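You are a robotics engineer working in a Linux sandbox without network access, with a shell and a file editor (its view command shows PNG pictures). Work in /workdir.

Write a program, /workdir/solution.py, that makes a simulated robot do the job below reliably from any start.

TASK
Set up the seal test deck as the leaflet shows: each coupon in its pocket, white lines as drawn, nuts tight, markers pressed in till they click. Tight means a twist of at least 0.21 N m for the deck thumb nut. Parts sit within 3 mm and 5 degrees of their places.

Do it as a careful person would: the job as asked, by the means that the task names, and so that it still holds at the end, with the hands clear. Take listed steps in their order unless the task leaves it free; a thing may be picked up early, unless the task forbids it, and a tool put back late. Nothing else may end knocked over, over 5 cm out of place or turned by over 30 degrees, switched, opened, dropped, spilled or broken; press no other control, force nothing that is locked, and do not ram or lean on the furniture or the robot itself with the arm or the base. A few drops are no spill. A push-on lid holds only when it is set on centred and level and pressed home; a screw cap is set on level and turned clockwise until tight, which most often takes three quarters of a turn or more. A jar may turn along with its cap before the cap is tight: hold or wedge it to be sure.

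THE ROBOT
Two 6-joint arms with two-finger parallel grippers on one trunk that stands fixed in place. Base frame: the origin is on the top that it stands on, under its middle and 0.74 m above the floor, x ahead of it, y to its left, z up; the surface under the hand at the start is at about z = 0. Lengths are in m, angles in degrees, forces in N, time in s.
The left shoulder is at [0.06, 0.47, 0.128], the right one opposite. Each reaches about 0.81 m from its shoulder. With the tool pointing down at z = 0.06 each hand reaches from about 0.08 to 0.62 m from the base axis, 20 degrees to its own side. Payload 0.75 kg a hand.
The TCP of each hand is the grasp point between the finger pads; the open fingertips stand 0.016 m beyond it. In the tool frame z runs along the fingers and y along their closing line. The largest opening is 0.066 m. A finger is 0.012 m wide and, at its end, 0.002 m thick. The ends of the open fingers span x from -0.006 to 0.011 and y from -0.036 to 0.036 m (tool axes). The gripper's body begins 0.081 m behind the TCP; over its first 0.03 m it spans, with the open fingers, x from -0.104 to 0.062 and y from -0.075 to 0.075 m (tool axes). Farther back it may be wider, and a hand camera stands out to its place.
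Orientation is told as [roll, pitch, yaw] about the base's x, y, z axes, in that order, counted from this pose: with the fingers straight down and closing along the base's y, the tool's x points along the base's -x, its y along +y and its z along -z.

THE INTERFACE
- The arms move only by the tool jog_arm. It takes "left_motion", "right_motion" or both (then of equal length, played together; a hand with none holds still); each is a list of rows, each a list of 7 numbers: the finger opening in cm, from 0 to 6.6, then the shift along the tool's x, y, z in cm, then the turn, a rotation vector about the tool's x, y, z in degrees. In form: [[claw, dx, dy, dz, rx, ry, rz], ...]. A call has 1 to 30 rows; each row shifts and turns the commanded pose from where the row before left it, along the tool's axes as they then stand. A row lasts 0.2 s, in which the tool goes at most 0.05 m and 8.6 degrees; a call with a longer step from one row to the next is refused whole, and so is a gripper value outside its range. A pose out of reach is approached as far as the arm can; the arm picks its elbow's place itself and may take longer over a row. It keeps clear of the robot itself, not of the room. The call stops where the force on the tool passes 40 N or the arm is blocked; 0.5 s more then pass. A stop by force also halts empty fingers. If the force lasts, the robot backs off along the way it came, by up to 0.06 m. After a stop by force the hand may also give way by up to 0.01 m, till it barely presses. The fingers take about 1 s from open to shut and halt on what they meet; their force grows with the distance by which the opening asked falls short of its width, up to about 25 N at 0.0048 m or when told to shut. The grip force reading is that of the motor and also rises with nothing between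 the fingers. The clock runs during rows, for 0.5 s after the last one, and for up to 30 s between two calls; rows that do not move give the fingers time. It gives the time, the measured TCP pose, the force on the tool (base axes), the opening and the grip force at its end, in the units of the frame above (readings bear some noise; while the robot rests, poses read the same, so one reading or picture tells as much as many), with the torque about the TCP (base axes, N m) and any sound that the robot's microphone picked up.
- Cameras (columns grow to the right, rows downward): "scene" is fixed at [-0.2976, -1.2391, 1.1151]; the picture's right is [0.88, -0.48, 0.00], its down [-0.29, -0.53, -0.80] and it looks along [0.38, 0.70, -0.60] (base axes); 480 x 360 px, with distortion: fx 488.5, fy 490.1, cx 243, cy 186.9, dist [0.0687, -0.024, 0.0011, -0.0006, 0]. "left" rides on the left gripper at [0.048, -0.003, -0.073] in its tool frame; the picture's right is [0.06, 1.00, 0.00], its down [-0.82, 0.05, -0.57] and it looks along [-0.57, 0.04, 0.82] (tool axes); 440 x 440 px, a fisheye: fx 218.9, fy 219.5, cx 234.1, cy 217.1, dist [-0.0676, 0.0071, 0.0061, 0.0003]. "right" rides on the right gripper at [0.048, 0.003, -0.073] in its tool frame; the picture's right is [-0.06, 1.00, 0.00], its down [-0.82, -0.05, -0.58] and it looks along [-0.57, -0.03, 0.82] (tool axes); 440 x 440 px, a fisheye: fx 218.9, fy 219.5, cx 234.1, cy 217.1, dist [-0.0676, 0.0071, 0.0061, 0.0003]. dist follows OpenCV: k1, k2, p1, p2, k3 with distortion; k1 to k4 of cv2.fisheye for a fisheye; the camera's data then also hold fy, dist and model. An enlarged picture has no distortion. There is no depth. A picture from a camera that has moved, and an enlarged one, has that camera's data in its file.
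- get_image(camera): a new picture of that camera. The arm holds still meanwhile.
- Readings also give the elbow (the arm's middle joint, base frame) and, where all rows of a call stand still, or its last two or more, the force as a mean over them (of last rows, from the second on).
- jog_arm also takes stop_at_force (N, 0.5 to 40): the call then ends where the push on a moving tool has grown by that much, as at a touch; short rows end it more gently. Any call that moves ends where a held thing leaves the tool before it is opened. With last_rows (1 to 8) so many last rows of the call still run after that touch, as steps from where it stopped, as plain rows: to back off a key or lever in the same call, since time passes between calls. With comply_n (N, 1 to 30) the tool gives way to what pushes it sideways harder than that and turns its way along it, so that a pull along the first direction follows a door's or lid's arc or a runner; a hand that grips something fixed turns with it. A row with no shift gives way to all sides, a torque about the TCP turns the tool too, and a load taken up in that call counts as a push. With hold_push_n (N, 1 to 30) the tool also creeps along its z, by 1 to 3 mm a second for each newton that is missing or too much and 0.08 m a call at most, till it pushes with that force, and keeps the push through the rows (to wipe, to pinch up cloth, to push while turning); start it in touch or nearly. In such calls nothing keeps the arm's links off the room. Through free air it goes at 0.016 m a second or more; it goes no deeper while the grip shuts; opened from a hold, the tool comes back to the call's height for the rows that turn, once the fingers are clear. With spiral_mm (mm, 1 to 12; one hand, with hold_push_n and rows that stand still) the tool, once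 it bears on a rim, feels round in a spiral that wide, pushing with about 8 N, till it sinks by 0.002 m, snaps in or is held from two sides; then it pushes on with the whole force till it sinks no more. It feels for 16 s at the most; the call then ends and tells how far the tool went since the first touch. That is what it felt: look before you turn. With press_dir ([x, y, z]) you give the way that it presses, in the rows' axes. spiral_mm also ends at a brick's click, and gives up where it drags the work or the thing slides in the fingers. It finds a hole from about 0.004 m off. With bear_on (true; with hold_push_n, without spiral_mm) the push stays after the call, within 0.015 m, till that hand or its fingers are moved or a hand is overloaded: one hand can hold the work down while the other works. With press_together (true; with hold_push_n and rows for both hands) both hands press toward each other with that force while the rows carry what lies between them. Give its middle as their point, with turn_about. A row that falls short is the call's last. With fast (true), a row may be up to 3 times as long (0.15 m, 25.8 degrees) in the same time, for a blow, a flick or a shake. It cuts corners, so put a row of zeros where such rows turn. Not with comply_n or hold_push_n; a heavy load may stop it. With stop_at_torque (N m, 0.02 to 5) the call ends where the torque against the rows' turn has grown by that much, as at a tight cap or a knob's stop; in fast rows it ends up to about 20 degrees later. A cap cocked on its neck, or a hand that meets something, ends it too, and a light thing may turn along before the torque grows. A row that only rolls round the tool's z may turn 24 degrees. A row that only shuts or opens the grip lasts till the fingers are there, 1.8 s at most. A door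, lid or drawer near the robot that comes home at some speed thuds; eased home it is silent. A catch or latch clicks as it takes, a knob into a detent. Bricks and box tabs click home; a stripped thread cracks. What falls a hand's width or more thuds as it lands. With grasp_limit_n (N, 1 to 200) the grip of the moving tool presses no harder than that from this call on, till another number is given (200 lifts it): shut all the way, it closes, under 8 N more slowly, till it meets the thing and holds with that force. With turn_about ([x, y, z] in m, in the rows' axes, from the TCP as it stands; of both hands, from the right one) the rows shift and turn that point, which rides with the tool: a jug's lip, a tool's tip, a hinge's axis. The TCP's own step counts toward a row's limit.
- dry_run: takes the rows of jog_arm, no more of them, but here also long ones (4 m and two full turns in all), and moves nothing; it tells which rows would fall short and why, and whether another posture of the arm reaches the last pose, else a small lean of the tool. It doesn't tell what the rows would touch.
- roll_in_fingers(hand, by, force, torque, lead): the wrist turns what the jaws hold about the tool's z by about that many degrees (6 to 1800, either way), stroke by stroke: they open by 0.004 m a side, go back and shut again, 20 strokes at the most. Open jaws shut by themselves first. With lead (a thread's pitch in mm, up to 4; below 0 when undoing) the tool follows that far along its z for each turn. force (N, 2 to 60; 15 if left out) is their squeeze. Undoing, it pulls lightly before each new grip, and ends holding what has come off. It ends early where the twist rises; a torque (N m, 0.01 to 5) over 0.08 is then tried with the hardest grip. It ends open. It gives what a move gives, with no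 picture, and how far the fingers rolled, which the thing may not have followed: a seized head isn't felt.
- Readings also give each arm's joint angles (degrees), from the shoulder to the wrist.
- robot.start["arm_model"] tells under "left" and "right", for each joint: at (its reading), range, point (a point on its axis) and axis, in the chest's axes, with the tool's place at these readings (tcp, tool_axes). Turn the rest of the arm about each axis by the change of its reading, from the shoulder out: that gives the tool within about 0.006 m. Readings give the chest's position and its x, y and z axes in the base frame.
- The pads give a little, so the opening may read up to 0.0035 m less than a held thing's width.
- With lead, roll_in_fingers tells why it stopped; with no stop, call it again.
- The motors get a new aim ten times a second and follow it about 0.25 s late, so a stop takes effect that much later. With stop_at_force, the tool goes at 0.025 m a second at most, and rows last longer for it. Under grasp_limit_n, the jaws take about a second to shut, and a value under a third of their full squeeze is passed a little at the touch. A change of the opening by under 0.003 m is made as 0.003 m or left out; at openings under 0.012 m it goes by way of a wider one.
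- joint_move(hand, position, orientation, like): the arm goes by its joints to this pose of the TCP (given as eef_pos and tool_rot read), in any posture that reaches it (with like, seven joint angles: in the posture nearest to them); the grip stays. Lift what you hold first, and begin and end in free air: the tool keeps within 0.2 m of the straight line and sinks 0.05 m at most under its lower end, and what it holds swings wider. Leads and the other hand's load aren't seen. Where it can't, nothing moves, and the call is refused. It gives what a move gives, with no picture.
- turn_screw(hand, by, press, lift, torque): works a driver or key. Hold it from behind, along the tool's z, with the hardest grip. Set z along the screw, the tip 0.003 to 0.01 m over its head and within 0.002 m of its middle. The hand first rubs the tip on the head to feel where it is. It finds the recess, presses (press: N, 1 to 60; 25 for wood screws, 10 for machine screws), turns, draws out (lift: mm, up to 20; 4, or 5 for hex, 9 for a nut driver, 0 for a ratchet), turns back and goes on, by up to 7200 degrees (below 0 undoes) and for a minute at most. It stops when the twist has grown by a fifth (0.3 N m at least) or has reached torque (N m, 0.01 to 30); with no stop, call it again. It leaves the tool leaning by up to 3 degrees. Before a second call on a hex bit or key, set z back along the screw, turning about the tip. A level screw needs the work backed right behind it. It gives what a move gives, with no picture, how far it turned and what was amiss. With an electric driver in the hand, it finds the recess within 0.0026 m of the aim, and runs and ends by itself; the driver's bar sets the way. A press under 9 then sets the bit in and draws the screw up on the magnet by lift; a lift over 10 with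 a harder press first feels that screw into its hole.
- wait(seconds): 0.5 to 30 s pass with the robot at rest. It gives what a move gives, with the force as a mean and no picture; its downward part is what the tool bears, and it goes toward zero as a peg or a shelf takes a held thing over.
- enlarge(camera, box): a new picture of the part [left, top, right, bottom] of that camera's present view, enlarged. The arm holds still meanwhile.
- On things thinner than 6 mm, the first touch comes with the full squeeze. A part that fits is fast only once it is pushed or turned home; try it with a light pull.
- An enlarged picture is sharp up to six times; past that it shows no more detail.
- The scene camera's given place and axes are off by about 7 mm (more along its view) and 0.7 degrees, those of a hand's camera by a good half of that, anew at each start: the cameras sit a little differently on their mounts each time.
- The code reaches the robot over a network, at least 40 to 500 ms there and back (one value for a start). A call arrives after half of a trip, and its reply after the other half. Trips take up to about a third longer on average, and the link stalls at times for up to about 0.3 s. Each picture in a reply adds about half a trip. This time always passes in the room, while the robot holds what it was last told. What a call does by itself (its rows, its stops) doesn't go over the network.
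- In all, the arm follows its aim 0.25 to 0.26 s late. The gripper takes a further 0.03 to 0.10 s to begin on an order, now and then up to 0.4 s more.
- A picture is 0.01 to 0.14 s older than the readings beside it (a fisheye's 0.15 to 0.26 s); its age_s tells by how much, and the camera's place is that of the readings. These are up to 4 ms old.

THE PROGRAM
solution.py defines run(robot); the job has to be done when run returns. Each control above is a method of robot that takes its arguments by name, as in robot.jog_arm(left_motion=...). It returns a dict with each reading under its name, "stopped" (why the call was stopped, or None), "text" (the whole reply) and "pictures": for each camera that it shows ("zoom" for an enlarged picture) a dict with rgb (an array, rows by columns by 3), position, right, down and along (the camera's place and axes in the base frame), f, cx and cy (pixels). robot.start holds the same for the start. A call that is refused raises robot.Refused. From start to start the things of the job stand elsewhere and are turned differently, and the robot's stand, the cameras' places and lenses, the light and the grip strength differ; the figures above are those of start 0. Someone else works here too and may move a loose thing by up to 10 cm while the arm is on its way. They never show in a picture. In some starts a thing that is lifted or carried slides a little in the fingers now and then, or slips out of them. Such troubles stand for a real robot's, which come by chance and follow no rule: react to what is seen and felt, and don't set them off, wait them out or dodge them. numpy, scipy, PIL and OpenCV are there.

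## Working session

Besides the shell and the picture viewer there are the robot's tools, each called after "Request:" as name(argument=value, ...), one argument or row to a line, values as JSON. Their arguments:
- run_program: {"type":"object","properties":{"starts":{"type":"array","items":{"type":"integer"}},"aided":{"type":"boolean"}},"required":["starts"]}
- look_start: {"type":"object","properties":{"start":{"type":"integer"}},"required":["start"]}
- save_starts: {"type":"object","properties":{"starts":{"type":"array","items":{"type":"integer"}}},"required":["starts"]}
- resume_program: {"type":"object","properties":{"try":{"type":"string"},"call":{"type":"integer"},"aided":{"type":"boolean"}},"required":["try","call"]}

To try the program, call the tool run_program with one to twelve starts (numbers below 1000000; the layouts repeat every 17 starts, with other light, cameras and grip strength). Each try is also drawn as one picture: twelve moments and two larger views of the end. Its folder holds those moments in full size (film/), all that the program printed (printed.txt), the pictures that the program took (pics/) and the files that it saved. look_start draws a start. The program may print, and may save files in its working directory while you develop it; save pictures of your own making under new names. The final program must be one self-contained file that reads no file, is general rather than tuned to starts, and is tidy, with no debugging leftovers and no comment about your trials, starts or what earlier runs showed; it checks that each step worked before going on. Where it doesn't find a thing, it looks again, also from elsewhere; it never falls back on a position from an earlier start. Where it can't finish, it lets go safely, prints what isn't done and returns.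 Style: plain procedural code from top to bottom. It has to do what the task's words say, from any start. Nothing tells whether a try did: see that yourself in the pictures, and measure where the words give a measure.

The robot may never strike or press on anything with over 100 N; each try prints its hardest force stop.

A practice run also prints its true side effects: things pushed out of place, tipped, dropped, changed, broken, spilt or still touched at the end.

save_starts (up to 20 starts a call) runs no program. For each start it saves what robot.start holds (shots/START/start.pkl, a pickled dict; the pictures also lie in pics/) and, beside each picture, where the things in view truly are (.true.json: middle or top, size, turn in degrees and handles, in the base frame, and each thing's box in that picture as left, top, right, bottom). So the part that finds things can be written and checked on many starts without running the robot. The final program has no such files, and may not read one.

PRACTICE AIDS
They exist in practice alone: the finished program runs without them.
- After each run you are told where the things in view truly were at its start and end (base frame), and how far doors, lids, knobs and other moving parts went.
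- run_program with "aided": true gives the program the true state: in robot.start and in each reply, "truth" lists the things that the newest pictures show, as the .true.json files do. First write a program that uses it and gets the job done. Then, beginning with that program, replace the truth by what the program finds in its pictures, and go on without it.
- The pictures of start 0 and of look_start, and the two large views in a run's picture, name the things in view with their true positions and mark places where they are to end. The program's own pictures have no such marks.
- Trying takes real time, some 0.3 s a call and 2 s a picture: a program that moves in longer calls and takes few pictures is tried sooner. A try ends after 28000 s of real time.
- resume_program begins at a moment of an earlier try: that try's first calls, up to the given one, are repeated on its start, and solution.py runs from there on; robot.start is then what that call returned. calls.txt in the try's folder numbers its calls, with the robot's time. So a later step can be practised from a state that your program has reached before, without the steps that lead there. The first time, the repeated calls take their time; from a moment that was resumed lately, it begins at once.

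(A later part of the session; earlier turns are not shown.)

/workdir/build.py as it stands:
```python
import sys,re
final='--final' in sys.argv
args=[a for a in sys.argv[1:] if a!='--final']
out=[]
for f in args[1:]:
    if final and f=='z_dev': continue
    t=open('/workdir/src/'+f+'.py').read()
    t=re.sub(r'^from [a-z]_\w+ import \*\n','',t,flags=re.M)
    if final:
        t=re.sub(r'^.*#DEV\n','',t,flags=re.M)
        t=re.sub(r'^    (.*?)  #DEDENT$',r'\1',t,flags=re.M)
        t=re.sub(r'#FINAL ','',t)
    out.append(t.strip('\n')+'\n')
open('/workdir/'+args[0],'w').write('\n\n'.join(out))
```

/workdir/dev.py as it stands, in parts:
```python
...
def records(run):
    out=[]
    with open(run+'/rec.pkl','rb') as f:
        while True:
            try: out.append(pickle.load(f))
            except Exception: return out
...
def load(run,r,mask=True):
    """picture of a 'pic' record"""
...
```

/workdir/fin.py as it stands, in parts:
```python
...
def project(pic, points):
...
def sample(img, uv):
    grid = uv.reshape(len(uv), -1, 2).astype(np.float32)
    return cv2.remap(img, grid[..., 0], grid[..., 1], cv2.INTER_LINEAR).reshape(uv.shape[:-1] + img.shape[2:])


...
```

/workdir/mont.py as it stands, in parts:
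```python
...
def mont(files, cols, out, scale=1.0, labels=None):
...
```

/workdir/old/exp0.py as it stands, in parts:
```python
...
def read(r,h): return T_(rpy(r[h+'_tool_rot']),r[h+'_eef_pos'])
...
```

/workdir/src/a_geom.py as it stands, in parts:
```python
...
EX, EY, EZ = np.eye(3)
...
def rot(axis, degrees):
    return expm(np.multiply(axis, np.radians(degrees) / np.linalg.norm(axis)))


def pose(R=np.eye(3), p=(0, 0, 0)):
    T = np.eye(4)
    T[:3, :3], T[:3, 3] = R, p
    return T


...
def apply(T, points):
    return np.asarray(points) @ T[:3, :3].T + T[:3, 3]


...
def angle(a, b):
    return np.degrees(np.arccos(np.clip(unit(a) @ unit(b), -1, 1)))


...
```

```bash
cd /workdir && W=260 ./lg 026_start53 0 9999 "X |twist"
```

```text
[632 1106s p1] X stiff ([127.0], [(-95.0, [0.375, -0.014, 0.021])])
[657 1140s p1] twist 0.046 [0.2, 0.24, 0.16, 0.12, 0.18, 0.2, 0.27, 0.23, 0.22, 0.17, 0.19, 0.13] 0.0281
[672 1161s p1] twist 0.046 [0.22, 0.23, 0.21, 0.19, 0.14, 0.22, 0.27, 0.25, 0.28, 0.23, 0.2, 0.19] 0.0281
[687 1181s p1] twist 0.046 [0.28, 0.26, 0.22, 0.22, 0.15, 0.15, 0.23, 0.27, 0.3, 0.22, 0.19, 0.24] 0.0282
[702 1202s p1] twist 0.046 [0.26, 0.25, 0.28, 0.21, 0.19, 0.15, 0.25, 0.25, 0.28, 0.17, 0.23, 0.09] 0.0282
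[719 1225s p1] twist 0.046 [0.21, 0.22, 0.25, 0.18, 0.18, 0.17, 0.13, 0.21, 0.25, 0.23, 0.25, 0.23] 0.0281
[735 1246s p1] twist 0.046 [0.23, 0.24, 0.25, 0.22, 0.22, 0.17, 0.09, 0.17, 0.27, 0.28, 0.22, 0.22] 0.0281
[751 1268s p1] twist 0.046 [0.16, 0.2, 0.29, 0.25, 0.23, 0.19, 0.12, 0.19, 0.25, 0.32, 0.28, 0.23] 0.0282
[766 1289s p1] twist 0.046 [0.14, 0.22, 0.29, 0.27, 0.2, 0.16, 0.13, 0.16, 0.27, 0.29, 0.34, 0.37] 0.0281
[767 1290s p1] X tighten 0.28733333333333333 ([116.0], [(-95.0, [0.375, -0.014, 0.021])])
[774 1301s p1] X limit 0.2 stopped in row 5 (right hand): the torque grew by the amount asked; the commanded pose is now the measured one [-0.03, 0.06, -0.11] ([116.0], [(-95.0, [0.375, -0.014, 0.021])])
[781 1312s p1] X limit 0.21 stopped in row 6 (right hand): the torque grew by the amount asked; the commanded pose is now the measured one [-0.12, 0.03, -0.17] ([116.0], [(-95.0, [0.375, -0.014, 0.021])])
[786 1320s p1] X limit 0.22 stopped in row 6 (right hand): the torque grew by the amount asked; the commanded pose is now the measured one [-0.1, 0.03, -0.01] ([116.0], [(-95.0, [0.375, -0.014, 0.021])])
[791 1328s p1] X limit 0.23 stopped in row 6 (right hand): the torque grew by the amount asked; the commanded pose is now the measured one [-0.06, 0.02, -0.03] ([116.0], [(-95.0, [0.375, -0.014, 0.021])])
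[796 1337s p1] X limit 0.24 stopped in row 7 (right hand): the torque grew by the amount asked; the commanded pose is now the measured one [0.01, 0.06, -0.09] ([116.0], [(-95.0, [0.375, -0.014, 0.021])])
[801 1346s p1] X limit 0.26 stopped in row 7 (right hand): the torque grew by the amount asked; the commanded pose is now the measured one [-0.03, 0.06, -0.19] ([116.0], [(-95.0, [0.375, -0.014, 0.021])])
[809 1357s p1] X quick 8 5 None [0.03, -0.03, 0.19] [0.6 0.1 0.1] 0.0279 ([116.0], [(-95.0, [0.375, -0.014, 0.021])])
[814 1365s p1] X quick 8 5 None [-0.01, -0.07, 0.16] [-0.8 0.5 -0.8] 0.0279 ([116.0], [(-95.0, [0.375, -0.014, 0.021])])
[819 1372s p1] X quick 24 2 None [-0.04, 0.0, 0.27] [1.7 0. 0.5] 0.0279 ([116.0], [(-95.0, [0.375, -0.014, 0.021])])
[825 1380s p1] X quick 24 2 None [0.02, -0.05, 0.26] [-0.9 -2. 0.2] 0.0279 ([116.0], [(-95.0, [0.375, -0.014, 0.021])])
[830 1388s p1] X quick 24 2 None [-0.06, 0.02, 0.27] [ 0.5 -0.4 0.6] 0.0279 ([116.0], [(-95.0, [0.375, -0.014, 0.021])])
[835 1396s p1] X quick 24 4 None [0.02, -0.1, 0.31] [-0.2 -3.6 0.4] 0.0279 ([115.0], [(-95.0, [0.375, -0.014, 0.021])])
[840 1404s p1] X quick 24 4 None [-0.1, -0.05, 0.31] [ 0. -3. 0.8] 0.0279 ([115.0], [(-95.0, [0.375, -0.014, 0.021])])
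[846 1412s p1] X quick limit 8 0.24 stopped in row 3 (right hand): the torque grew by the amount asked; the commanded pose is now the measured one [-0.03, 0.01, -0.12] [0. 0.7 0.7] 0.0282 ([115.0], [(-95.0, [0.375, -0.014, 0.021])])
[852 1424s p1] X quick limit 8 0.27 None [-0.14, 0.02, 0.18] [ 0.9 -0.3 2.3] 0.0279 ([115.0], [(-95.0, [0.375, -0.014, 0.021])])
[862 1440s p1] X quick limit 8 0.3 None [-0.03, -0.07, 0.26] [-0.8 -1.5 0.2] 0.0279 ([115.0], [(-95.0, [0.375, -0.014, 0.021])])
[871 1453s p1] X quick limit 24 0.24 None [-0.12, -0.09, 0.22] [ 0.3 -2.8 1.8] 0.0279 ([115.0], [(-95.0, [0.375, -0.014, 0.021])])
[876 1461s p1] X quick limit 24 0.27 None [-0.01, -0.09, 0.2] [ 0.1 -4. 0.1] 0.0279 ([115.0], [(-95.0, [0.374, -0.014, 0.021])])
[885 1474s p1] X quick limit 24 0.3 None [-0.09, -0.06, 0.22] [1.9 0.2 0.5] 0.0279 ([115.0], [(-95.0, [0.374, -0.014, 0.021])])
[891 1483s p1] X quick limit 24 0.35 None [0.01, 0.01, 0.2] [ 1.3 -1.5 -0.2] 0.0279 ([115.0], [(-95.0, [0.374, -0.014, 0.021])])
[898 1498s p1] X pushed None [-0.11, 0.04, 0.15] [-0.7 -1.7 8.2] 0.0252 ([115.0], [(-95.0, [0.374, -0.014, 0.021])])
[907 1516s p1] X pushed None [-0.1, 0.05, 0.18] [ 3.1 -2. 7.1] 0.0248 ([114.0], [(-95.0, [0.374, -0.014, 0.021])])
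```

```bash
cd /workdir && cat src/a_geom.py src/c_vision.py src/f_calib.py
```

```text
import re

import cv2
import numpy as np
from scipy.spatial import ConvexHull
from scipy.spatial.transform import Rotation

HANDS = ("left", "right")
EX, EY, EZ = np.eye(3)
TOOL_DOWN = np.diag([-1.0, 1.0, -1.0])
MM = 0.001


# ---------------------------------------------------------------- poses

def unit(v):
    v = np.asarray(v, float)
    return v / np.maximum(np.linalg.norm(v, axis=-1, keepdims=True), 1e-12)


def expm(w):
    return cv2.Rodrigues(np.asarray(w, float).reshape(3, 1))[0]


def logm(R):
    return cv2.Rodrigues(np.ascontiguousarray(R))[0].ravel()


def rot(axis, degrees):
    return expm(np.multiply(axis, np.radians(degrees) / np.linalg.norm(axis)))


def pose(R=np.eye(3), p=(0, 0, 0)):
    T = np.eye(4)
    T[:3, :3], T[:3, 3] = R, p
    return T


def inv(T):
    return pose(T[:3, :3].T, -T[:3, :3].T @ T[:3, 3])


def apply(T, points):
    return np.asarray(points) @ T[:3, :3].T + T[:3, 3]


def shifted(T, d):
    return pose(T[:3, :3], T[:3, 3] + d)


def nudged(T, d):
    """T shifted by d[:3] and turned about its own origin by the rotation vector d[3:]."""
    return pose(expm(d[3:]) @ T[:3, :3], T[:3, 3] + d[:3])


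def gap(A, B):
    """The nudge that takes A to B."""
    return np.r_[B[:3, 3] - A[:3, 3], logm(B[:3, :3] @ A[:3, :3].T)]


def angle(a, b):
    return np.degrees(np.arccos(np.clip(unit(a) @ unit(b), -1, 1)))


def swing(a, b):
    """The smallest rotation that takes direction a to direction b."""
    axis = np.cross(a, b)
    if np.linalg.norm(axis) < 1e-9:
        axis = np.cross(a, [0.3, 0.5, 0.8])
    return rot(axis, angle(a, b))


def heading(v):
    return np.degrees(np.arctan2(v[1], v[0]))


def wrap(degrees, period=360):
    return (degrees + period / 2) % period - period / 2


def tool_axes(yaw, lean=0.0):
    """Fingers down with the camera looking toward yaw; a positive lean points them that way too."""
    return rot(EZ, yaw) @ rot(EY, -lean) @ TOOL_DOWN
from b_shapes import *
# ---------------------------------------------------------------- pictures

def camera_pose(p):
    return pose(Rotation.from_matrix(np.c_[p["right"], p["down"], p["along"]]).as_matrix(), p["position"])


def prepared(p, grey=0):
    """A picture with its lens, its gradients, its tints as against grey and the mask of its usable pixels."""
    pic = dict(rgb=p["rgb"], f=np.array([p["f"], p.get("fy", p["f"])]), c=np.array([p["cx"], p["cy"]]),
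               k=p["dist"] if p.get("model") == "fisheye" else None, T=camera_pose(p))
    pic["id"] = p.get("id")  #DEV
    img = cv2.GaussianBlur(np.log(pic["rgb"].astype(np.float32) + 20), (0, 0), 0.8)
    pic["gx"], pic["gy"] = (cv2.Sobel(img, cv2.CV_32F, a, 1 - a, scale=1 / 8) for a in (1, 0))
    r, g, b = np.log(cv2.GaussianBlur(pic["rgb"].astype(np.float32), (0, 0), 0.8) + 4).transpose(2, 0, 1)
    pic["tint"] = np.dstack([r - g, b - g, (r + g + b) / 3]) - np.float32(grey)
    pic["free"] = np.full(img.shape[:2], pic["k"] is None, np.uint8)
    if pic["k"] is not None:
        cv2.circle(pic["free"], tuple(int(x) for x in pic["c"]), 218, 1, -1)
    pic["noise"] = float(np.percentile(np.linalg.norm(pic["gx"], axis=2)[pic["free"] > 0], 35))
    return pic


def project(pic, points):
    X = apply(inv(pic["T"]), points)
    if pic["k"] is None:
        return X[..., :2] / np.maximum(X[..., 2:], 1e-3) * pic["f"] + pic["c"]
    r = np.maximum(np.linalg.norm(X[..., :2], axis=-1, keepdims=True), 1e-9)
    t = np.minimum(np.arctan2(r, X[..., 2:]), 1.5)
    return X[..., :2] / r * t * np.polyval(np.r_[pic["k"][::-1], 1], t * t) * pic["f"] + pic["c"]


def rays(pic, uv):
    m = (np.asarray(uv, float) - pic["c"]) / pic["f"]
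    if pic["k"] is not None:
        r = np.maximum(np.linalg.norm(m, axis=-1, keepdims=True), 1e-9)
        t = np.linspace(0, 1.5, 400)
        m = m / r * np.tan(np.interp(r, t * np.polyval(np.r_[pic["k"][::-1], 1], t * t), t))
    return unit(np.concatenate([m, np.ones_like(m[..., :1])], -1)) @ pic["T"][:3, :3].T


def on_plane(pic, uv, z):
    d = rays(pic, uv)
    return pic["T"][:3, 3] + d * (z - pic["T"][2, 3]) / np.minimum(d[..., 2:], -1e-3)


def sample(img, uv):
    grid = uv.reshape(len(uv), -1, 2).astype(np.float32)
    return cv2.remap(img, grid[..., 0], grid[..., 1], cv2.INTER_LINEAR).reshape(uv.shape[:-1] + img.shape[2:])


def silhouette(pic, solids, T, grow=0):
    """Mask of the pixels that convex solids cover."""
    mask = np.zeros(pic["free"].shape, np.uint8)
    for corners in solids:
        outline = cv2.convexHull(np.round(project(pic, apply(T, corners)).clip(-5000, 5000) * 8).astype(np.int32))
        cv2.fillConvexPoly(mask, outline, 1, shift=3)
    return cv2.dilate(mask, np.ones((2 * grow + 1, 2 * grow + 1))) if grow else mask


def finger_section(z, opening, side):
    x0, x1, inner, outer = (np.interp(-z, -FINGER[:, 0], FINGER[:, k]) for k in range(1, 5))
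    return [(x, side * (opening / 2 + y * MM) / MM, z) for x in np.linspace(x0, x1, 5) for y in (inner, outer)]


def mask_hand(pic, tool, opening):
    """Takes the fingers and their rail out of a picture's usable pixels."""
    levels = np.linspace(16, -68, 13)
    solids = [np.array(finger_section(a, opening, side) + finger_section(b, opening, side)) * MM
              for side in (1, -1) for a, b in zip(levels, levels[1:])]
    solids += [box(21, 8, -80, -64, 0, y) * MM for y in range(-72, 73, 16)]
    ahead = [s for s in solids if apply(inv(pic["T"]) @ tool, s)[:, 2].min() > 0.004]
    pic["free"][silhouette(pic, ahead, tool, 2 + int(pic["f"][0] / 160)) > 0] = 0


def hidden(points, eye, planes, slack):
    """Which points lie behind or inside any of the convex solids, seen from eye."""
    out = np.zeros(len(points), bool)
    for eq in planes:
        a, b = points @ eq[:, :3].T + eq[:, 3] + slack, eq[:, :3] @ eye + eq[:, 3] + slack
        t = a / np.where(np.abs(a - b) < 1e-12, 1e-12, a - b)
        out |= np.where(a > b, t, 0).max(1).clip(0) < np.where(a <= b, t, 1).min(1).clip(None, 1)
    return out


def hidden_in_deck(points, eye):
    """Which points of the deck its top hides: those low in a pocket that aren't seen through the mouth."""
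    x, y, _ = (points + (eye - points) * ((DECK_TOP * MM - points[:, 2:]) / (eye[2] - points[:, 2:]))).T / MM
    through = np.any([(np.abs(x - px) < 24.6) & (np.abs(y - py) < 24.6) for px, py in POCKETS], 0)
    return (np.abs(points[:, 2] - POCKET_FLOOR * MM) < 0.005) & ~through


def visible_edges(model, T, pic, cover=()):
    """The model's edge samples that show in a picture; cover lists (model, pose) of things that may hide them."""
    E = model["edges"]
    eye = apply(inv(T), pic["T"][:3, 3])
    front = [((eye - E[:, :3]) * E[:, k:k + 3]).sum(1) > 0 for k in (6, 9)]
    E = E[np.where(E[:, 12] > 0, front[0] | front[1], front[0] != front[1])]
    if len(E):
        uv = project(pic, apply(T, E[:, :3]))
        E = E[(sample(pic["free"], uv) > 0) & (np.minimum(uv, pic["free"].shape[::-1] - uv).min(1) > 4)]
    if model is DECK:
        E = E[~hidden_in_deck(E[:, :3], eye) & ~hidden(E[:, :3], eye, model["planes"][1:], 0.0003)]
    else:
        E = E[~hidden(E[:, :3], eye, model["planes"], 0.0003)]
    for other, place in cover:
        E = E[~hidden(apply(inv(place) @ T, E[:, :3]), apply(inv(place), pic["T"][:3, 3]), other["planes"], -0.001)]
    return E


def coloured(model, T, pic):
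    """Mask of the pixels that should have a part's own colour."""
    mask = silhouette(pic, model["solids"][:1 if model["kind"] == "marker" else None], T)
    if len(model["white"]) and not hidden(model["white"], apply(inv(T), pic["T"][:3, 3]), model["planes"], 0.0005).all():
        mask[silhouette(pic, model["lines"], T) > 0] = 0
    return mask


def edge_peaks(pic, uv, normal, reach, mask=None):
    """Offsets and strengths of the picture's edges along each normal; weaker where their sides don't agree with the mask."""
    steps = np.arange(-reach, reach + 1.0)
    tangent = normal[:, ::-1] * [-1, 1]
    line = uv[:, None] + steps[None, :, None] * normal[:, None]
    gx, gy = (sum(sample(pic[g], line + k * tangent[:, None]) for k in (-1.5, 0, 1.5)) / 3 for g in ("gx", "gy"))
    nx, ny = normal[:, None, None, 0], normal[:, None, None, 1]
    across, along = np.linalg.norm(gx * nx + gy * ny, axis=2), np.linalg.norm(gy * nx - gx * ny, axis=2)
    a, b, c = across[:, :-2], across[:, 1:-1], across[:, 2:]
    peak = (b > a) & (b >= c) & (sample(pic["free"], line)[:, 1:-1] > 0)
    offset = steps[1:-1] + np.where(peak, 0.5 * (a - c) / np.minimum(a - 2 * b + c, -1e-9), 0)
    strength = np.where(peak, b - 1.5 * along[:, 1:-1] - 1.5 * pic["noise"], 0).clip(0)
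    strength /= strength + 0.02
    if mask is not None:
        side = normal * (2.2 if pic["k"] is not None else 3.5)
        expected = [sample(mask.astype(np.float32), uv + s * side)[:, None] for s in (1, -1)]
        observed = [sample(pic["like"], line[:, 1:-1] + s * side[:, None]) for s in (1, -1)]
        change = ((observed[0] - observed[1]) * (expected[0] - expected[1])).clip(0)
        strength = np.where(peak, np.maximum(strength, change), 0)
        strength *= 1 - pic["trust"] * np.maximum(*[np.abs(e - o) for e, o in zip(expected, observed)])
    best = np.argsort(-strength, 1)[:, :5]
    return np.take_along_axis(offset, best, 1), np.take_along_axis(strength, best, 1)


def belief(mm, degrees):
    """Information matrix of a pose that is known to so many mm and degrees (one number, or one for each axis)."""
    return np.diag(np.r_[np.ones(3) * mm * MM, np.radians(np.ones(3) * degrees)] ** -2.0)


def fit(model, T, pics, widths, prior, cover=(), anchor=None):
    """Fits a model's edges to pictures, looking so many pixels wide in turn. Gives pose, score and information."""
    anchor = T if anchor is None else anchor
    score, H = 0.0, prior
    for width in widths:
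        views = []
        for pic in pics:
            E = visible_edges(model, T, pic, cover)
            if len(E) > 5:
                P = apply(T, E[:, :3])
                uv = project(pic, P)
                D = np.stack([project(pic, P + 1e-5 * e) - uv for e in np.eye(3)], 2) / 1e-5
                tangent = np.einsum("nij,nj->ni", D, E[:, 3:6] @ T[:3, :3].T)
                weight = E[:, 13] * np.linalg.norm(tangent, axis=1) / np.linalg.norm(D, axis=(1, 2)) * 1.41
                normal = unit(tangent)[:, ::-1] * [1, -1]
                g = np.einsum("ni,nij->nj", normal, D)
                views.append((pic, E[:, :3], uv, normal, weight, np.c_[g, np.cross(P - T[:3, 3], g)],
                              *edge_peaks(pic, uv, normal, int(2.5 * width + 3), coloured(model, T, pic) if "like" in pic else None)))
        if not views:
            return T, 0.0, prior
        for _ in range(4):
            H, b, found, total = prior.copy(), prior @ gap(T, anchor), 0.0, 0.0
            for pic, P, uv, normal, weight, J, offset, strength in views:
                miss = offset - ((project(pic, apply(T, P)) - uv) * normal).sum(1)[:, None]
                like = strength * np.exp(-0.5 * (miss / width) ** 2)
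                share = like ** 2 / ((like ** 2).sum(1, keepdims=True) + 0.03) * weight[:, None] / (4 * width ** 2)
                H += J.T @ (J * share.sum(1)[:, None])
                b += J.T @ (share * miss).sum(1)
                found, total = found + like.max(1) @ weight, total + weight.sum()
            T, score = nudged(T, np.linalg.solve(H, b)), found / (total + 5)
    return T, score, H
from e_ways import *
# ---------------------------------------------------------------- the deck, and the arms' errors

GRID = 0.003
GRID_CORNER = np.array([-0.05, -0.81])
GRID_POINTS = np.stack(np.meshgrid(np.arange(270), np.arange(540), indexing="ij"), -1) * GRID + GRID_CORNER

# Views of the deck for the left hand, mirrored for the right one: place of the tool, yaw, lean.
DECK_VIEWS = [((0.34, 0.10, 0.19), 0, -10), ((0.29, 0.08, 0.14), 25, 20), ((0.36, 0.13, 0.17), 75, -25),
              ((0.33, 0.15, 0.13), -45, 15), ((0.38, 0.20, 0.15), -90, 25), ((0.40, 0.12, 0.19), -110, -15),
              ((0.41, 0.11, 0.16), -160, 10)]


def from_above(pic, image, z):
    """An image of the picture's size laid out on the table's grid at height z, and where it is seen."""
    points = np.dstack([GRID_POINTS, np.full(GRID_POINTS.shape[:2], z)])
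    uv = project(pic, points)
    steep = np.linalg.norm(points - pic["T"][:3, 3], axis=2) < 2.2 * (pic["T"][2, 3] - z)
    return sample(image, uv), (sample(pic["free"], uv) > 0) & steep


def strips(value, valid, length, width, count):
    """The likeliest places of a strip that stands out from both its sides on the table's grid, as flat poses."""
    found, size = [], 640
    piece, flank = int(length / 4 / GRID), int(round(width / GRID)) + 1
    for yaw in range(0, 180, 5):
        M = cv2.getRotationMatrix2D((value.shape[1] / 2, value.shape[0] / 2), yaw, 1)
        M[:, 2] += (size - value.shape[1]) / 2, (size - value.shape[0]) / 2
        total, weight = (cv2.blur(cv2.warpAffine(a.astype(np.float32), M, (size, size)), (piece, max(2, flank - 2)))
                         for a in (value * valid, valid))
        mean = total / (weight + 1e-3)
        sides = np.maximum(*[np.roll(np.where(weight > 0.3, mean, -9), s * flank, 0) for s in (1, -1)])
        contrast = np.where((weight > 0.3) & (sides > -9), mean - sides, 0)
        pieces = np.array([np.roll(contrast, int(k * piece), 1) for k in (-1.5, -0.5, 0.5, 1.5)])
        score = pieces.min(0) + 0.5 * pieces.mean(0)
        for _ in range(2):
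            _, best, _, (u, v) = cv2.minMaxLoc(score)
            column, row = cv2.invertAffineTransform(M) @ [u, v, 1]
            found.append((best, pose(rot(EZ, 90 - yaw), np.r_[np.array([row, column]) * GRID + GRID_CORNER, 0])))
            cv2.circle(score, (u, v), piece, 0, -1)
    distinct = []
    for _, T in sorted(found, key=lambda item: -item[0]):
        if all(np.linalg.norm(T[:3, 3] - other[:3, 3]) > 2 * width for other in distinct):
            distinct.append(T)
    return distinct[:count]


def find_deck(pic, guess=None, fitted=()):
    """The deck's pose in a wide picture, from a guess or else from its red label; None if it doesn't show.
    The parts on it are given as model and pose in its frame."""
    def cover(T):
        return [(model, T @ place) for model, place in fitted]

    def best_of(starts, widths):
        fits = [fit(DECK, T, [pic], widths, belief(15, 4), cover(T))[:2] for T in starts]
        fits = [(T, score) for T, score in fits if T[2, 2] > 0.975 and len(visible_edges(DECK, T, pic)) > 350]
        return max(fits, key=lambda item: item[1], default=(starts[0], 0))

    T, score = (None, 0) if guess is None else best_of([guess], (8, 5, 3, 1.5, 1))
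    if score < 0.47:
        r, g, b = np.log(pic["rgb"].astype(np.float32) + 8).transpose(2, 0, 1)
        labels = strips(*from_above(pic, (r - g - np.abs(g - b)).clip(-0.1, 0.6), DECK_TOP * MM), 0.11, 0.012, 2)
        starts = [label @ pose(rot(EZ, turn)) @ pose(p=-EX * LABEL_X * MM) for label in labels for turn in (90, -90)]
        T, _ = best_of(starts + ([] if T is None else [T]), (8, 5, 3, 1.5))
        T, score = best_of([T] + [T @ pose(rot(axis, 3)) for axis in (EX, -EX, EY, -EY)], (5, 3, 1.5, 1))
    seen("deck", T, [pic], score)  #DEV
    return T if score > 0.35 else None


def measure_mount(arm, pics):
    """Where the camera truly sits on the hand, from the outline of the open fingers."""
    to_camera, edges = inv(arm["given_mount"]), []
    for side in (1, -1):
        (_, x0, x1, inner, outer), (z, a0, a1, far_inner, far_outer) = FINGER[:2]
        corners = np.array([(x0, inner, 16), (x1, inner, 16), (x1, outer, 16), (a0, far_inner, z), (a1, far_outer, z)])
        corners[:, 1] = side * (corners[:, 1] + arm["width"] / MM / 2)
        c = apply(to_camera, corners * MM) / MM
        for a, b, share in ((c[0], c[3], 0.9), (c[0], c[1], 0.9), (c[2], c[4], 0.6)):
            edges.append(strokes(a + 0.05 * (b - a), a + share * (b - a), -EZ, -EZ, True, 1.0))
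    fingers = dict(edges=np.vstack(edges), planes=[])
    plain = [dict(pic, T=np.eye(4), free=np.ones_like(pic["free"])) for pic in pics]
    fits = [fit(fingers, pose(p=np.array([x, y, 0]) * MM), plain, (8, 5, 3, 2, 1, 0.7), belief(4, 0.2), anchor=np.eye(4))
            for x in (-4, 0, 4) for y in (-4, 0, 4)]
    T, score, H = max(fits, key=lambda item: item[1])
    log("mount", arm["hand"], np.round(T[:3, 3] / MM, 1), np.round(np.degrees(logm(T[:3, :3])), 2), round(score, 2))  #DEV
    return inv(T), H


def solve_errors(arms, sights, mounts):
    """Sets the joint offsets and camera mounts that make all views agree on the deck, and gives the deck's pose."""
    def unpacked(x):
        errors = {hand: (x[k:k + 6], pose(expm(np.radians(x[k + 9:k + 12])), x[k + 6:k + 9] * MM))
                  for hand, k in zip(HANDS, (3, 15))}
        return pose(rot(EZ, x[2]), np.array([x[0], x[1], DECK_FEET]) * MM), errors

    def decks(errors):
        return [fk(arms[hand], q + errors[hand][0]) @ arms[hand]["given_mount"] @ errors[hand][1] @ in_camera
                for hand, q, in_camera in sights]

    def misses(x):
        deck, errors = unpacked(x)
        out = [gap(deck, T) / np.repeat([0.0015, 0.007], 3) for T in decks(errors)]
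        for hand, (offsets, nudge) in errors.items():
            measured, H = mounts.get(hand, (np.eye(4), belief(4, 0.4)))
            out += [offsets / 3, 0.5 * np.linalg.cholesky(H).T @ gap(measured, nudge)]
        return np.concatenate(out)

    x = np.zeros(27)
    x[:3] = np.median([np.r_[T[:2, 3] / MM, heading(T[:3, 0])] for T in decks(unpacked(x)[1])], 0)
    for scale in (30, 10, 5, 3, 3):
        r = misses(x)
        J = np.array([misses(x + 0.05 * e) - r for e in np.eye(27)]).T / 0.05
        weight = 1 / (1 + (r.reshape(-1, 6) ** 2).sum(1) / scale ** 2)
        weight[len(sights):] = 1
        weight = np.repeat(weight, 6)
        x -= np.linalg.solve(J.T @ (J * weight[:, None]), J.T @ (r * weight))
    deck, errors = unpacked(x)
    for hand, (offsets, nudge) in errors.items():
        arms[hand].update(offsets=offsets, mount=arms[hand]["given_mount"] @ nudge)
    log("solved", np.round(x, 1).tolist(), "misses", np.round(np.linalg.norm(misses(x).reshape(-1, 6), axis=1), 1).tolist())  #DEV
    return deck


def varied(views, attempt):
    """The views, from a little elsewhere at each new attempt."""
    return [(np.add(place, (0.03 * attempt, 0, 0.01 * attempt)), yaw + 15 * attempt, lean) for place, yaw, lean in views]


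def tour(arm, views, blocks):
    """Yields a picture from each view; the views are given for the left hand and mirrored for the right one."""
    for place, yaw, lean in views:
        travel(arm, pose(tool_axes(arm["side"] * yaw, lean), np.multiply(place, [1, arm["side"], 1])), blocks)
        yield look(arm)


def calibrate(arms, views, blocks):
    """Looks at the deck from many sides with each hand, and sets the arms' errors and the cameras' grey.
    Gives the deck's pose, or None, and the pictures."""
    sights, mounts, deck, pics = [], {}, None, {hand: [] for hand in HANDS}
    for hand, arm in arms.items():
        arm.update(offsets=np.zeros(6), mount=arm["given_mount"])
        tips = []
        for pic in tour(arm, views, blocks):
            pics[hand].append(pic)
            if len(pics[hand]) in (1, 4):
                tips.append(enlarge(arm, pic, apply(tool(arm), box(5, 40, -10, 16) * MM)))
        travel(arm, parking(arm), blocks)
        mounts[hand] = measure_mount(arm, pics[hand] + tips)
        for k, pic in enumerate(pics[hand]):
            pic["T"] = fk(arm, pic["q"] + arm["offsets"]) @ arm["mount"]
            T = find_deck(pic, deck)
            if T is not None:
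                sights.append((hand, pic["q"], inv(pic["T"]) @ T))
            if sights and k in (0, 2, len(views) - 1):
                deck = solve_errors(arms, sights, mounts)
    if min(sum(hand == sight[0] for sight in sights) for hand in HANDS) < 3:
        return None, []
    for hand, arm in arms.items():
        for pic in pics[hand]:
            pic["T"] = fk(arm, pic["q"] + arm["offsets"]) @ arm["mount"]
        grey = np.median(np.vstack([pic["tint"][silhouette(pic, [box(55, 160, 17, 18, 10) * MM], deck) & pic["free"] > 0]
                                    for pic in pics[hand]]), 0)
        arm["grey"] = arm["grey"] + grey
        for pic in pics[hand]:
            pic["tint"] -= grey
    return deck, pics["left"] + pics["right"]
```

```bash
cd /workdir && export OMP_NUM_THREADS=1 OPENBLAS_NUM_THREADS=1 && cat > t11.py <<'E'
from dev import *
from m_main import *
ims=[];lab=[]
for run in sorted(glob.glob('runs/021*')+glob.glob('runs/023*')+glob.glob('runs/025*')):
    R=records(run); S=[r for r in R if r['kind']=='state'][0]; L=S['world']['furniture']['leaflet']@pose(rot(EY,20),-EX*0.0965)
    best=None
    g=np.stack(np.meshgrid(np.linspace(0.21,-0.21,420),np.linspace(0.282,0,282)),-1)
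    P=apply(L,np.dstack([0*g[...,0],g[...,0],g[...,1]]))
    for r in [r for r in R if r['kind']=='pic' and r['k'] is not None and r['id']<60]:
        eye=r['T'][:3,3]; c=P[141,210]
        s=angle(c-eye,r['T'][:3,2])+0.3*angle(c-eye,L[:3,0])+100*np.linalg.norm(c-eye)
        if best is None or s<best[0]: best=(s,r)
    pic=load(run,best[1]); im=sample(pic['rgb'],project(pic,P))[:,:,::-1]
    ims.append(np.clip(im*min(2.5,255/np.percentile(im,98)),0,255).astype(np.uint8)); lab.append(run[-2:])
mont(ims,4,'v/a.png',1,lab)
E
python3 t11.py; ls shots | tr '\n' ' '; python3 - <<'E'
import json,glob
f=sorted(glob.glob('/workdir/shots/*/pics/*scene*.true.json')+glob.glob('/workdir/shots/*/*scene*.true.json'))
print(len(f)); print(open(f[0]).read()[:900])
E
```

```text
0 1 10 11 12 13 14 15 16 2 3 4 5 6 7 8 9 17
{"time_s": 0.0, "things": [{"name": "deck plate", "centre": [0.38, -0.016, 0.021], "size": [0.33, 0.156, 0.041], "yaw": -87.0, "tilt": 0, "foot_top_z": [0.0, 0.041], "box": [203, 170, 285, 225]}, {"name": "ramp coupon", "centre": [0.318, 0.436, 0.025], "size": [0.046, 0.046, 0.04], "yaw": -94.0, "tilt": 13, "foot_top_z": [0.0, 0.05], "box": [172, 130, 186, 142]}, {"name": "dome coupon", "centre": [0.365, -0.339, 0.026], "size": [0.046, 0.046, 0.036], "yaw": -90.0, "tilt": 0, "foot_top_z": [0.008, 0.044], "box": [277, 237, 296, 254]}, {"name": "barrel coupon", "centre": [0.36, 0.289, 0.027], "size": [0.046, 0.046, 0.037], "yaw": -90.0, "tilt": 0, "foot_top_z": [0.008, 0.045], "box": [194, 143, 209, 157]}, {"name": "step coupon", "centre": [0.382, -0.252, 0.027], "size": [0.046, 0.046, 0.038], "yaw": 75.0, "tilt": 0, "foot_top_z": [0.008, 0.046], "box": [268, 217, 285, 235]}, {"name": "gro
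```

View /workdir/v/a.png

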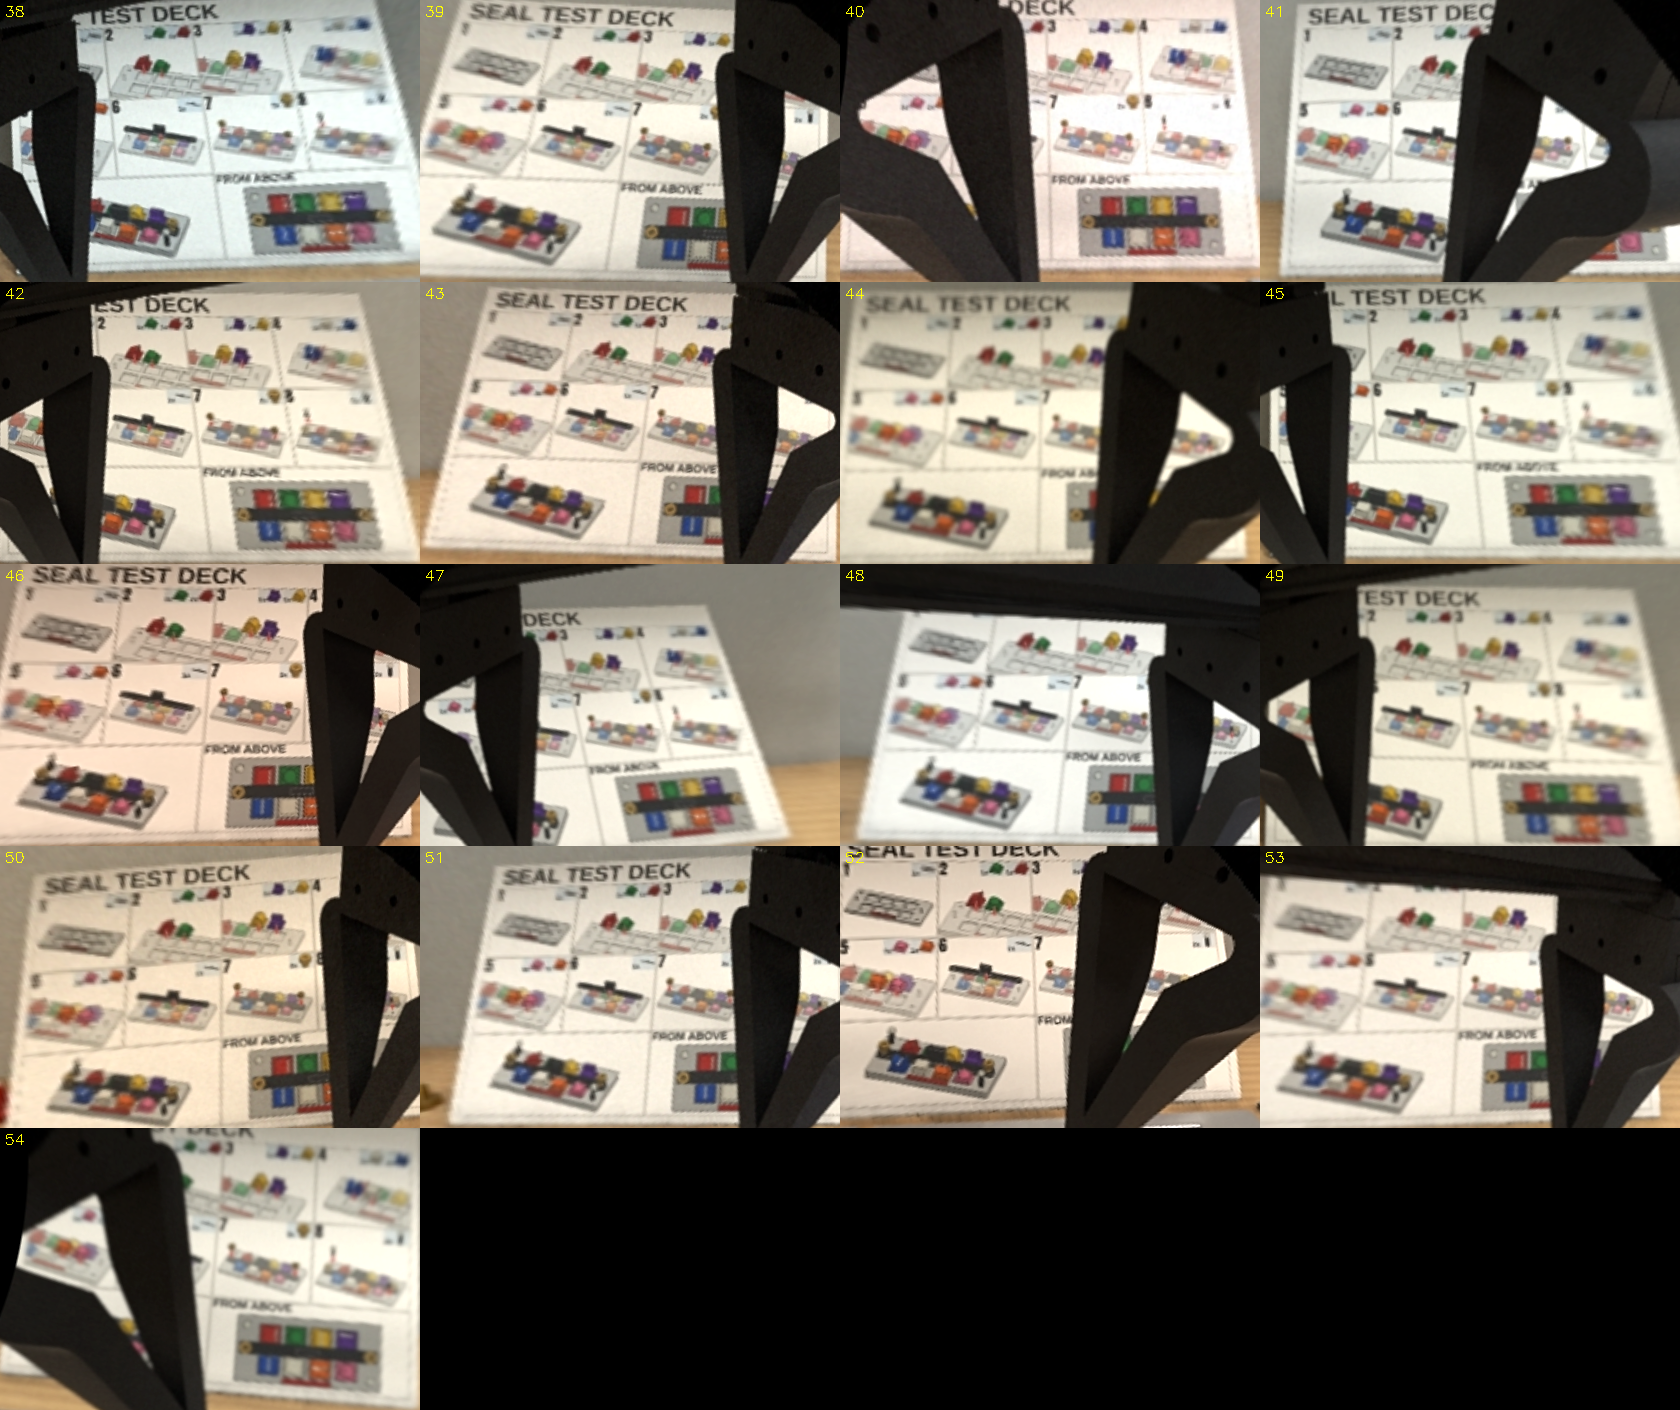

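```bash
cd /workdir && cp -r src old/src_1130 && python3 build.py --final fin.py a_geom z_dev b_shapes c_vision d_arm e_ways f_calib g_find h_plan i_survey j_move k_fit m_main && wc fin.py && awk 'length>125{n++} END{print n}' fin.py && awk 'length>130{print FILENAME":"NR": "length": "$0}' fin.py | cut -c1-190; python3 -m pyflakes fin.py 2>&1 | head; python3 - <<'E'
import ast,re
s=open('/workdir/fin.py').read(); t=ast.parse(s)
names=[n.name for n in t.body if isinstance(n,ast.FunctionDef)]+[x.id for n in t.body if isinstance(n,ast.Assign) for tg in n.targets for x in ast.walk(tg) if isinstance(x,ast.Name)]
print('unused top',[n for n in names if len(re.findall(r'\b'+n+r'\b',s))<2])
print('dups',{n for n in names if names.count(n)>1})
for f in ast.walk(t):
    if isinstance(f,ast.FunctionDef):
        st={x.id for x in ast.walk(f) if isinstance(x,ast.Name) and isinstance(x.ctx,ast.Store)}|{a.arg for a in f.args.args}
        ld={x.id for x in ast.walk(f) if isinstance(x,ast.Name) and isinstance(x.ctx,ast.Load)}
        if st-ld-{'_'}: print(f.name,'unused',st-ld-{'_'})
        if st&set(names): print(f.name,'shadows',st&set(names))
keys=set(re.findall(r'\b(\w+)=',' '.join(re.findall(r'dict\((?:[^()]|\([^()]*(?:\([^()]*\))*[^()]*\))*\)',s))))
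print('keys unused',[k for k in keys if '"%s"'%k not in s])
E
```

```text
 1771 11975 87449 fin.py
41
fin.py:160: 146:                  lines=[np.array(corners) * MM for corners, _ in drawings if kind == "coupon"] + [s * MM for s in solids[2:] if kind == "marker"],
fin.py:195: 134:     marker=part("marker", "black", 0, 30, [lathe([(6.9, 7), (6.9, 34.6), (3.3, 41.5)]), lathe([(2.9, 0), (3.7, 1.5), (3.7, 7)], n=20),
fin.py:387: 134:                               *edge_peaks(pic, uv, normal, int(2.5 * width + 3), coloured(model, T, pic) if "like" in pic else None)))
fin.py:857: 141:     like = (2 - 1.5 * np.abs(wrap(np.degrees(np.arctan2(b, a)) - hue)) / tolerance).clip(0, 1) * (0.5 + (strength - least) / 0.15).clip(0, 1)
fin.py:937: 137:             crop["trust"] = 0.15 if model["kind"] == "bar" else 0.75 if model["kind"] == "coupon" and model["colour"] in COLOURS else 0.4
fin.py:962: 137:     around = cv2.dilate(whole, np.ones((3, 3)), iterations=int(0.005 * pic["f"][0] / np.linalg.norm(pic["T"][:3, 3] - T[:3, 3]))) > whole
fin.py:983: 144:         place = np.mean([centre_of_colour(pic, np.r_[place[:2], floor + 0.015], 0.6 * np.ptp(model["hull"][:, 0]) + 0.008) for pic in crops], 0)
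fin.py:993: 132:         turns = (0, 180) if not model["turns"] and len(guesses) > 1 else range(0, 15 * len(guesses), 90) if down[2] < -0.99 else [0]
fin.py:1010: 138:     return min(np.degrees(np.linalg.norm(logm(A[:3, :3] @ rot(EZ, turn) @ B[:3, :3].T))) for turn in range(0, 360, 360 // model["turns"]))
fin.py:1056: 141:     found = [(T, score) for T, score in found if T is not None and all(np.linalg.norm(apply(T, model["middle"]) - p) > 0.014 for p in taken)]
fin.py:1076: 139:     nut=grip(21.5, 28.2, (0, 0, 6.5), [0], [0]) + grip(21.5, 28.2, (2.5, 0, 9), [0] + both_ways(12, 24, 36, 48, 60, 75, 90), [0], 0, False)
fin.py:1079: 132:     + grip(18, 14, (3.4, 0, 12), both_ways(75, 105), [0], 0, False) + grip(30, 14, (3.4, 0, 12), both_ways(75, 105), [0], 0, False),
fin.py:1081: 155: GAPS_TO_GRASP = dict(coupon=(0.011, 0.008), bar=(0.026, 0.018, 0.011, 0.008), marker=(0.026, 0.022, 0.018, 0.014, 0.011, 0.008), nut=(0.015, 0.011, 0.008))
fin.py:1140: 146:         spots.append(max(places, key=lambda p: min(0.08, distances(p[None], 0, blocks[1:]).min()) - 0.1 * abs(p[0] - 0.22) - 0.1 * abs(p[1] - y)))
fin.py:1159: 136:     sunk = EZ * np.clip(max(ground(world, p) - p[2] for p in apply(part["T"], model["hull"][::1 + len(model["hull"]) // 40])), 0, 0.005)
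fin.py:1164: 139:         finish += np.repeat([60 * max(0, np.linalg.norm(goal[:3, 3] - arms[hand]["shoulder"]) - 0.58) for hand in HANDS], len(grasps) // 2)
fin.py:1211: 136:     for part in sorted(world["parts"], key=lambda part: (part["model"]["colour"] not in COLOURS) + (part["model"]["kind"] != "coupon")):
fin.py:1248: 133:     regions = [model["hull"]] if model["kind"] != "bar" else [model["solids"][1]] + [box(17, 17, 0, 12, x) * MM for x in (140, -140)]
fin.py:1335: 137:                                                  np.sort(clearances(arm, ik(arm, T), opening, blocks[1:]))[:2].clip(None, 0.011).mean()))
fin.py:1368: 138:     if part["T"] is None or np.linalg.norm(part["T"][:3, 3] - move["T"][:3, 3]) > 0.012 or turn_between(model, part["T"], move["T"]) > 12:
fin.py:1407: 132:               [(0, (0, 0, 0)), (0, (0, 0, 6)), (0, (0, 0, -5)), (0, (5, 0, 0)), (0, (-5, 0, 0)), (12, (0, 0, 0)), (-12, (0, 0, 0))]]
fin.py:1428: 133:     cover = neighbours(world, world["deck"][:3, 3], 0.25) + ([] if arm["held"] is None else [(arm["held"]["model"], load_pose(arm))])
fin.py:1500: 143:     close = enlarge(viewer, wide, np.vstack([apply(load_pose(arm), marker["hull"]), apply(world["deck"] @ goal, box(5, 5, 7, 7) * MM)]), 0.005)
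fin.py:1554: 131:     """Presses the held part lightly, then feels round for the way in, while it stands higher than this. Tells whether it is in."""
fin.py:1668: 131:             travel(arm, over(arm, pose(rot(EZ, 25), left_at[:3, 3]) @ shifted(tool(arm), -left_at[:3, 3]), 0.02), obstacles(world))
python3.13: No module named pyflakes
unused top ['run']
dups set()
resting_normals shadows {'middle'}
mask_hand shadows {'tool'}
settle shadows {'upright'}
enlarge shadows {'middle'}
measure_mount unused {'score'}
mosaic shadows {'middle'}
search shadows {'roll'}
obstacles shadows {'part'}
plan shadows {'part'}
middle shadows {'part'}
known shadows {'part'}
find_missing shadows {'part'}
inspect shadows {'part'}
refine shadows {'part', 'roll'}
note_loss shadows {'part'}
pick_up shadows {'part'}
note_deck shadows {'part'}
seek_deck shadows {'part'}
seat_of shadows {'part'}
fit_held shadows {'part'}
next_move shadows {'part'}
carry_out shadows {'part'}
run shadows {'part'}
keys unused ['right_board', 'left_board', 'pick', 'hose_board', 'spiral_mm']
```

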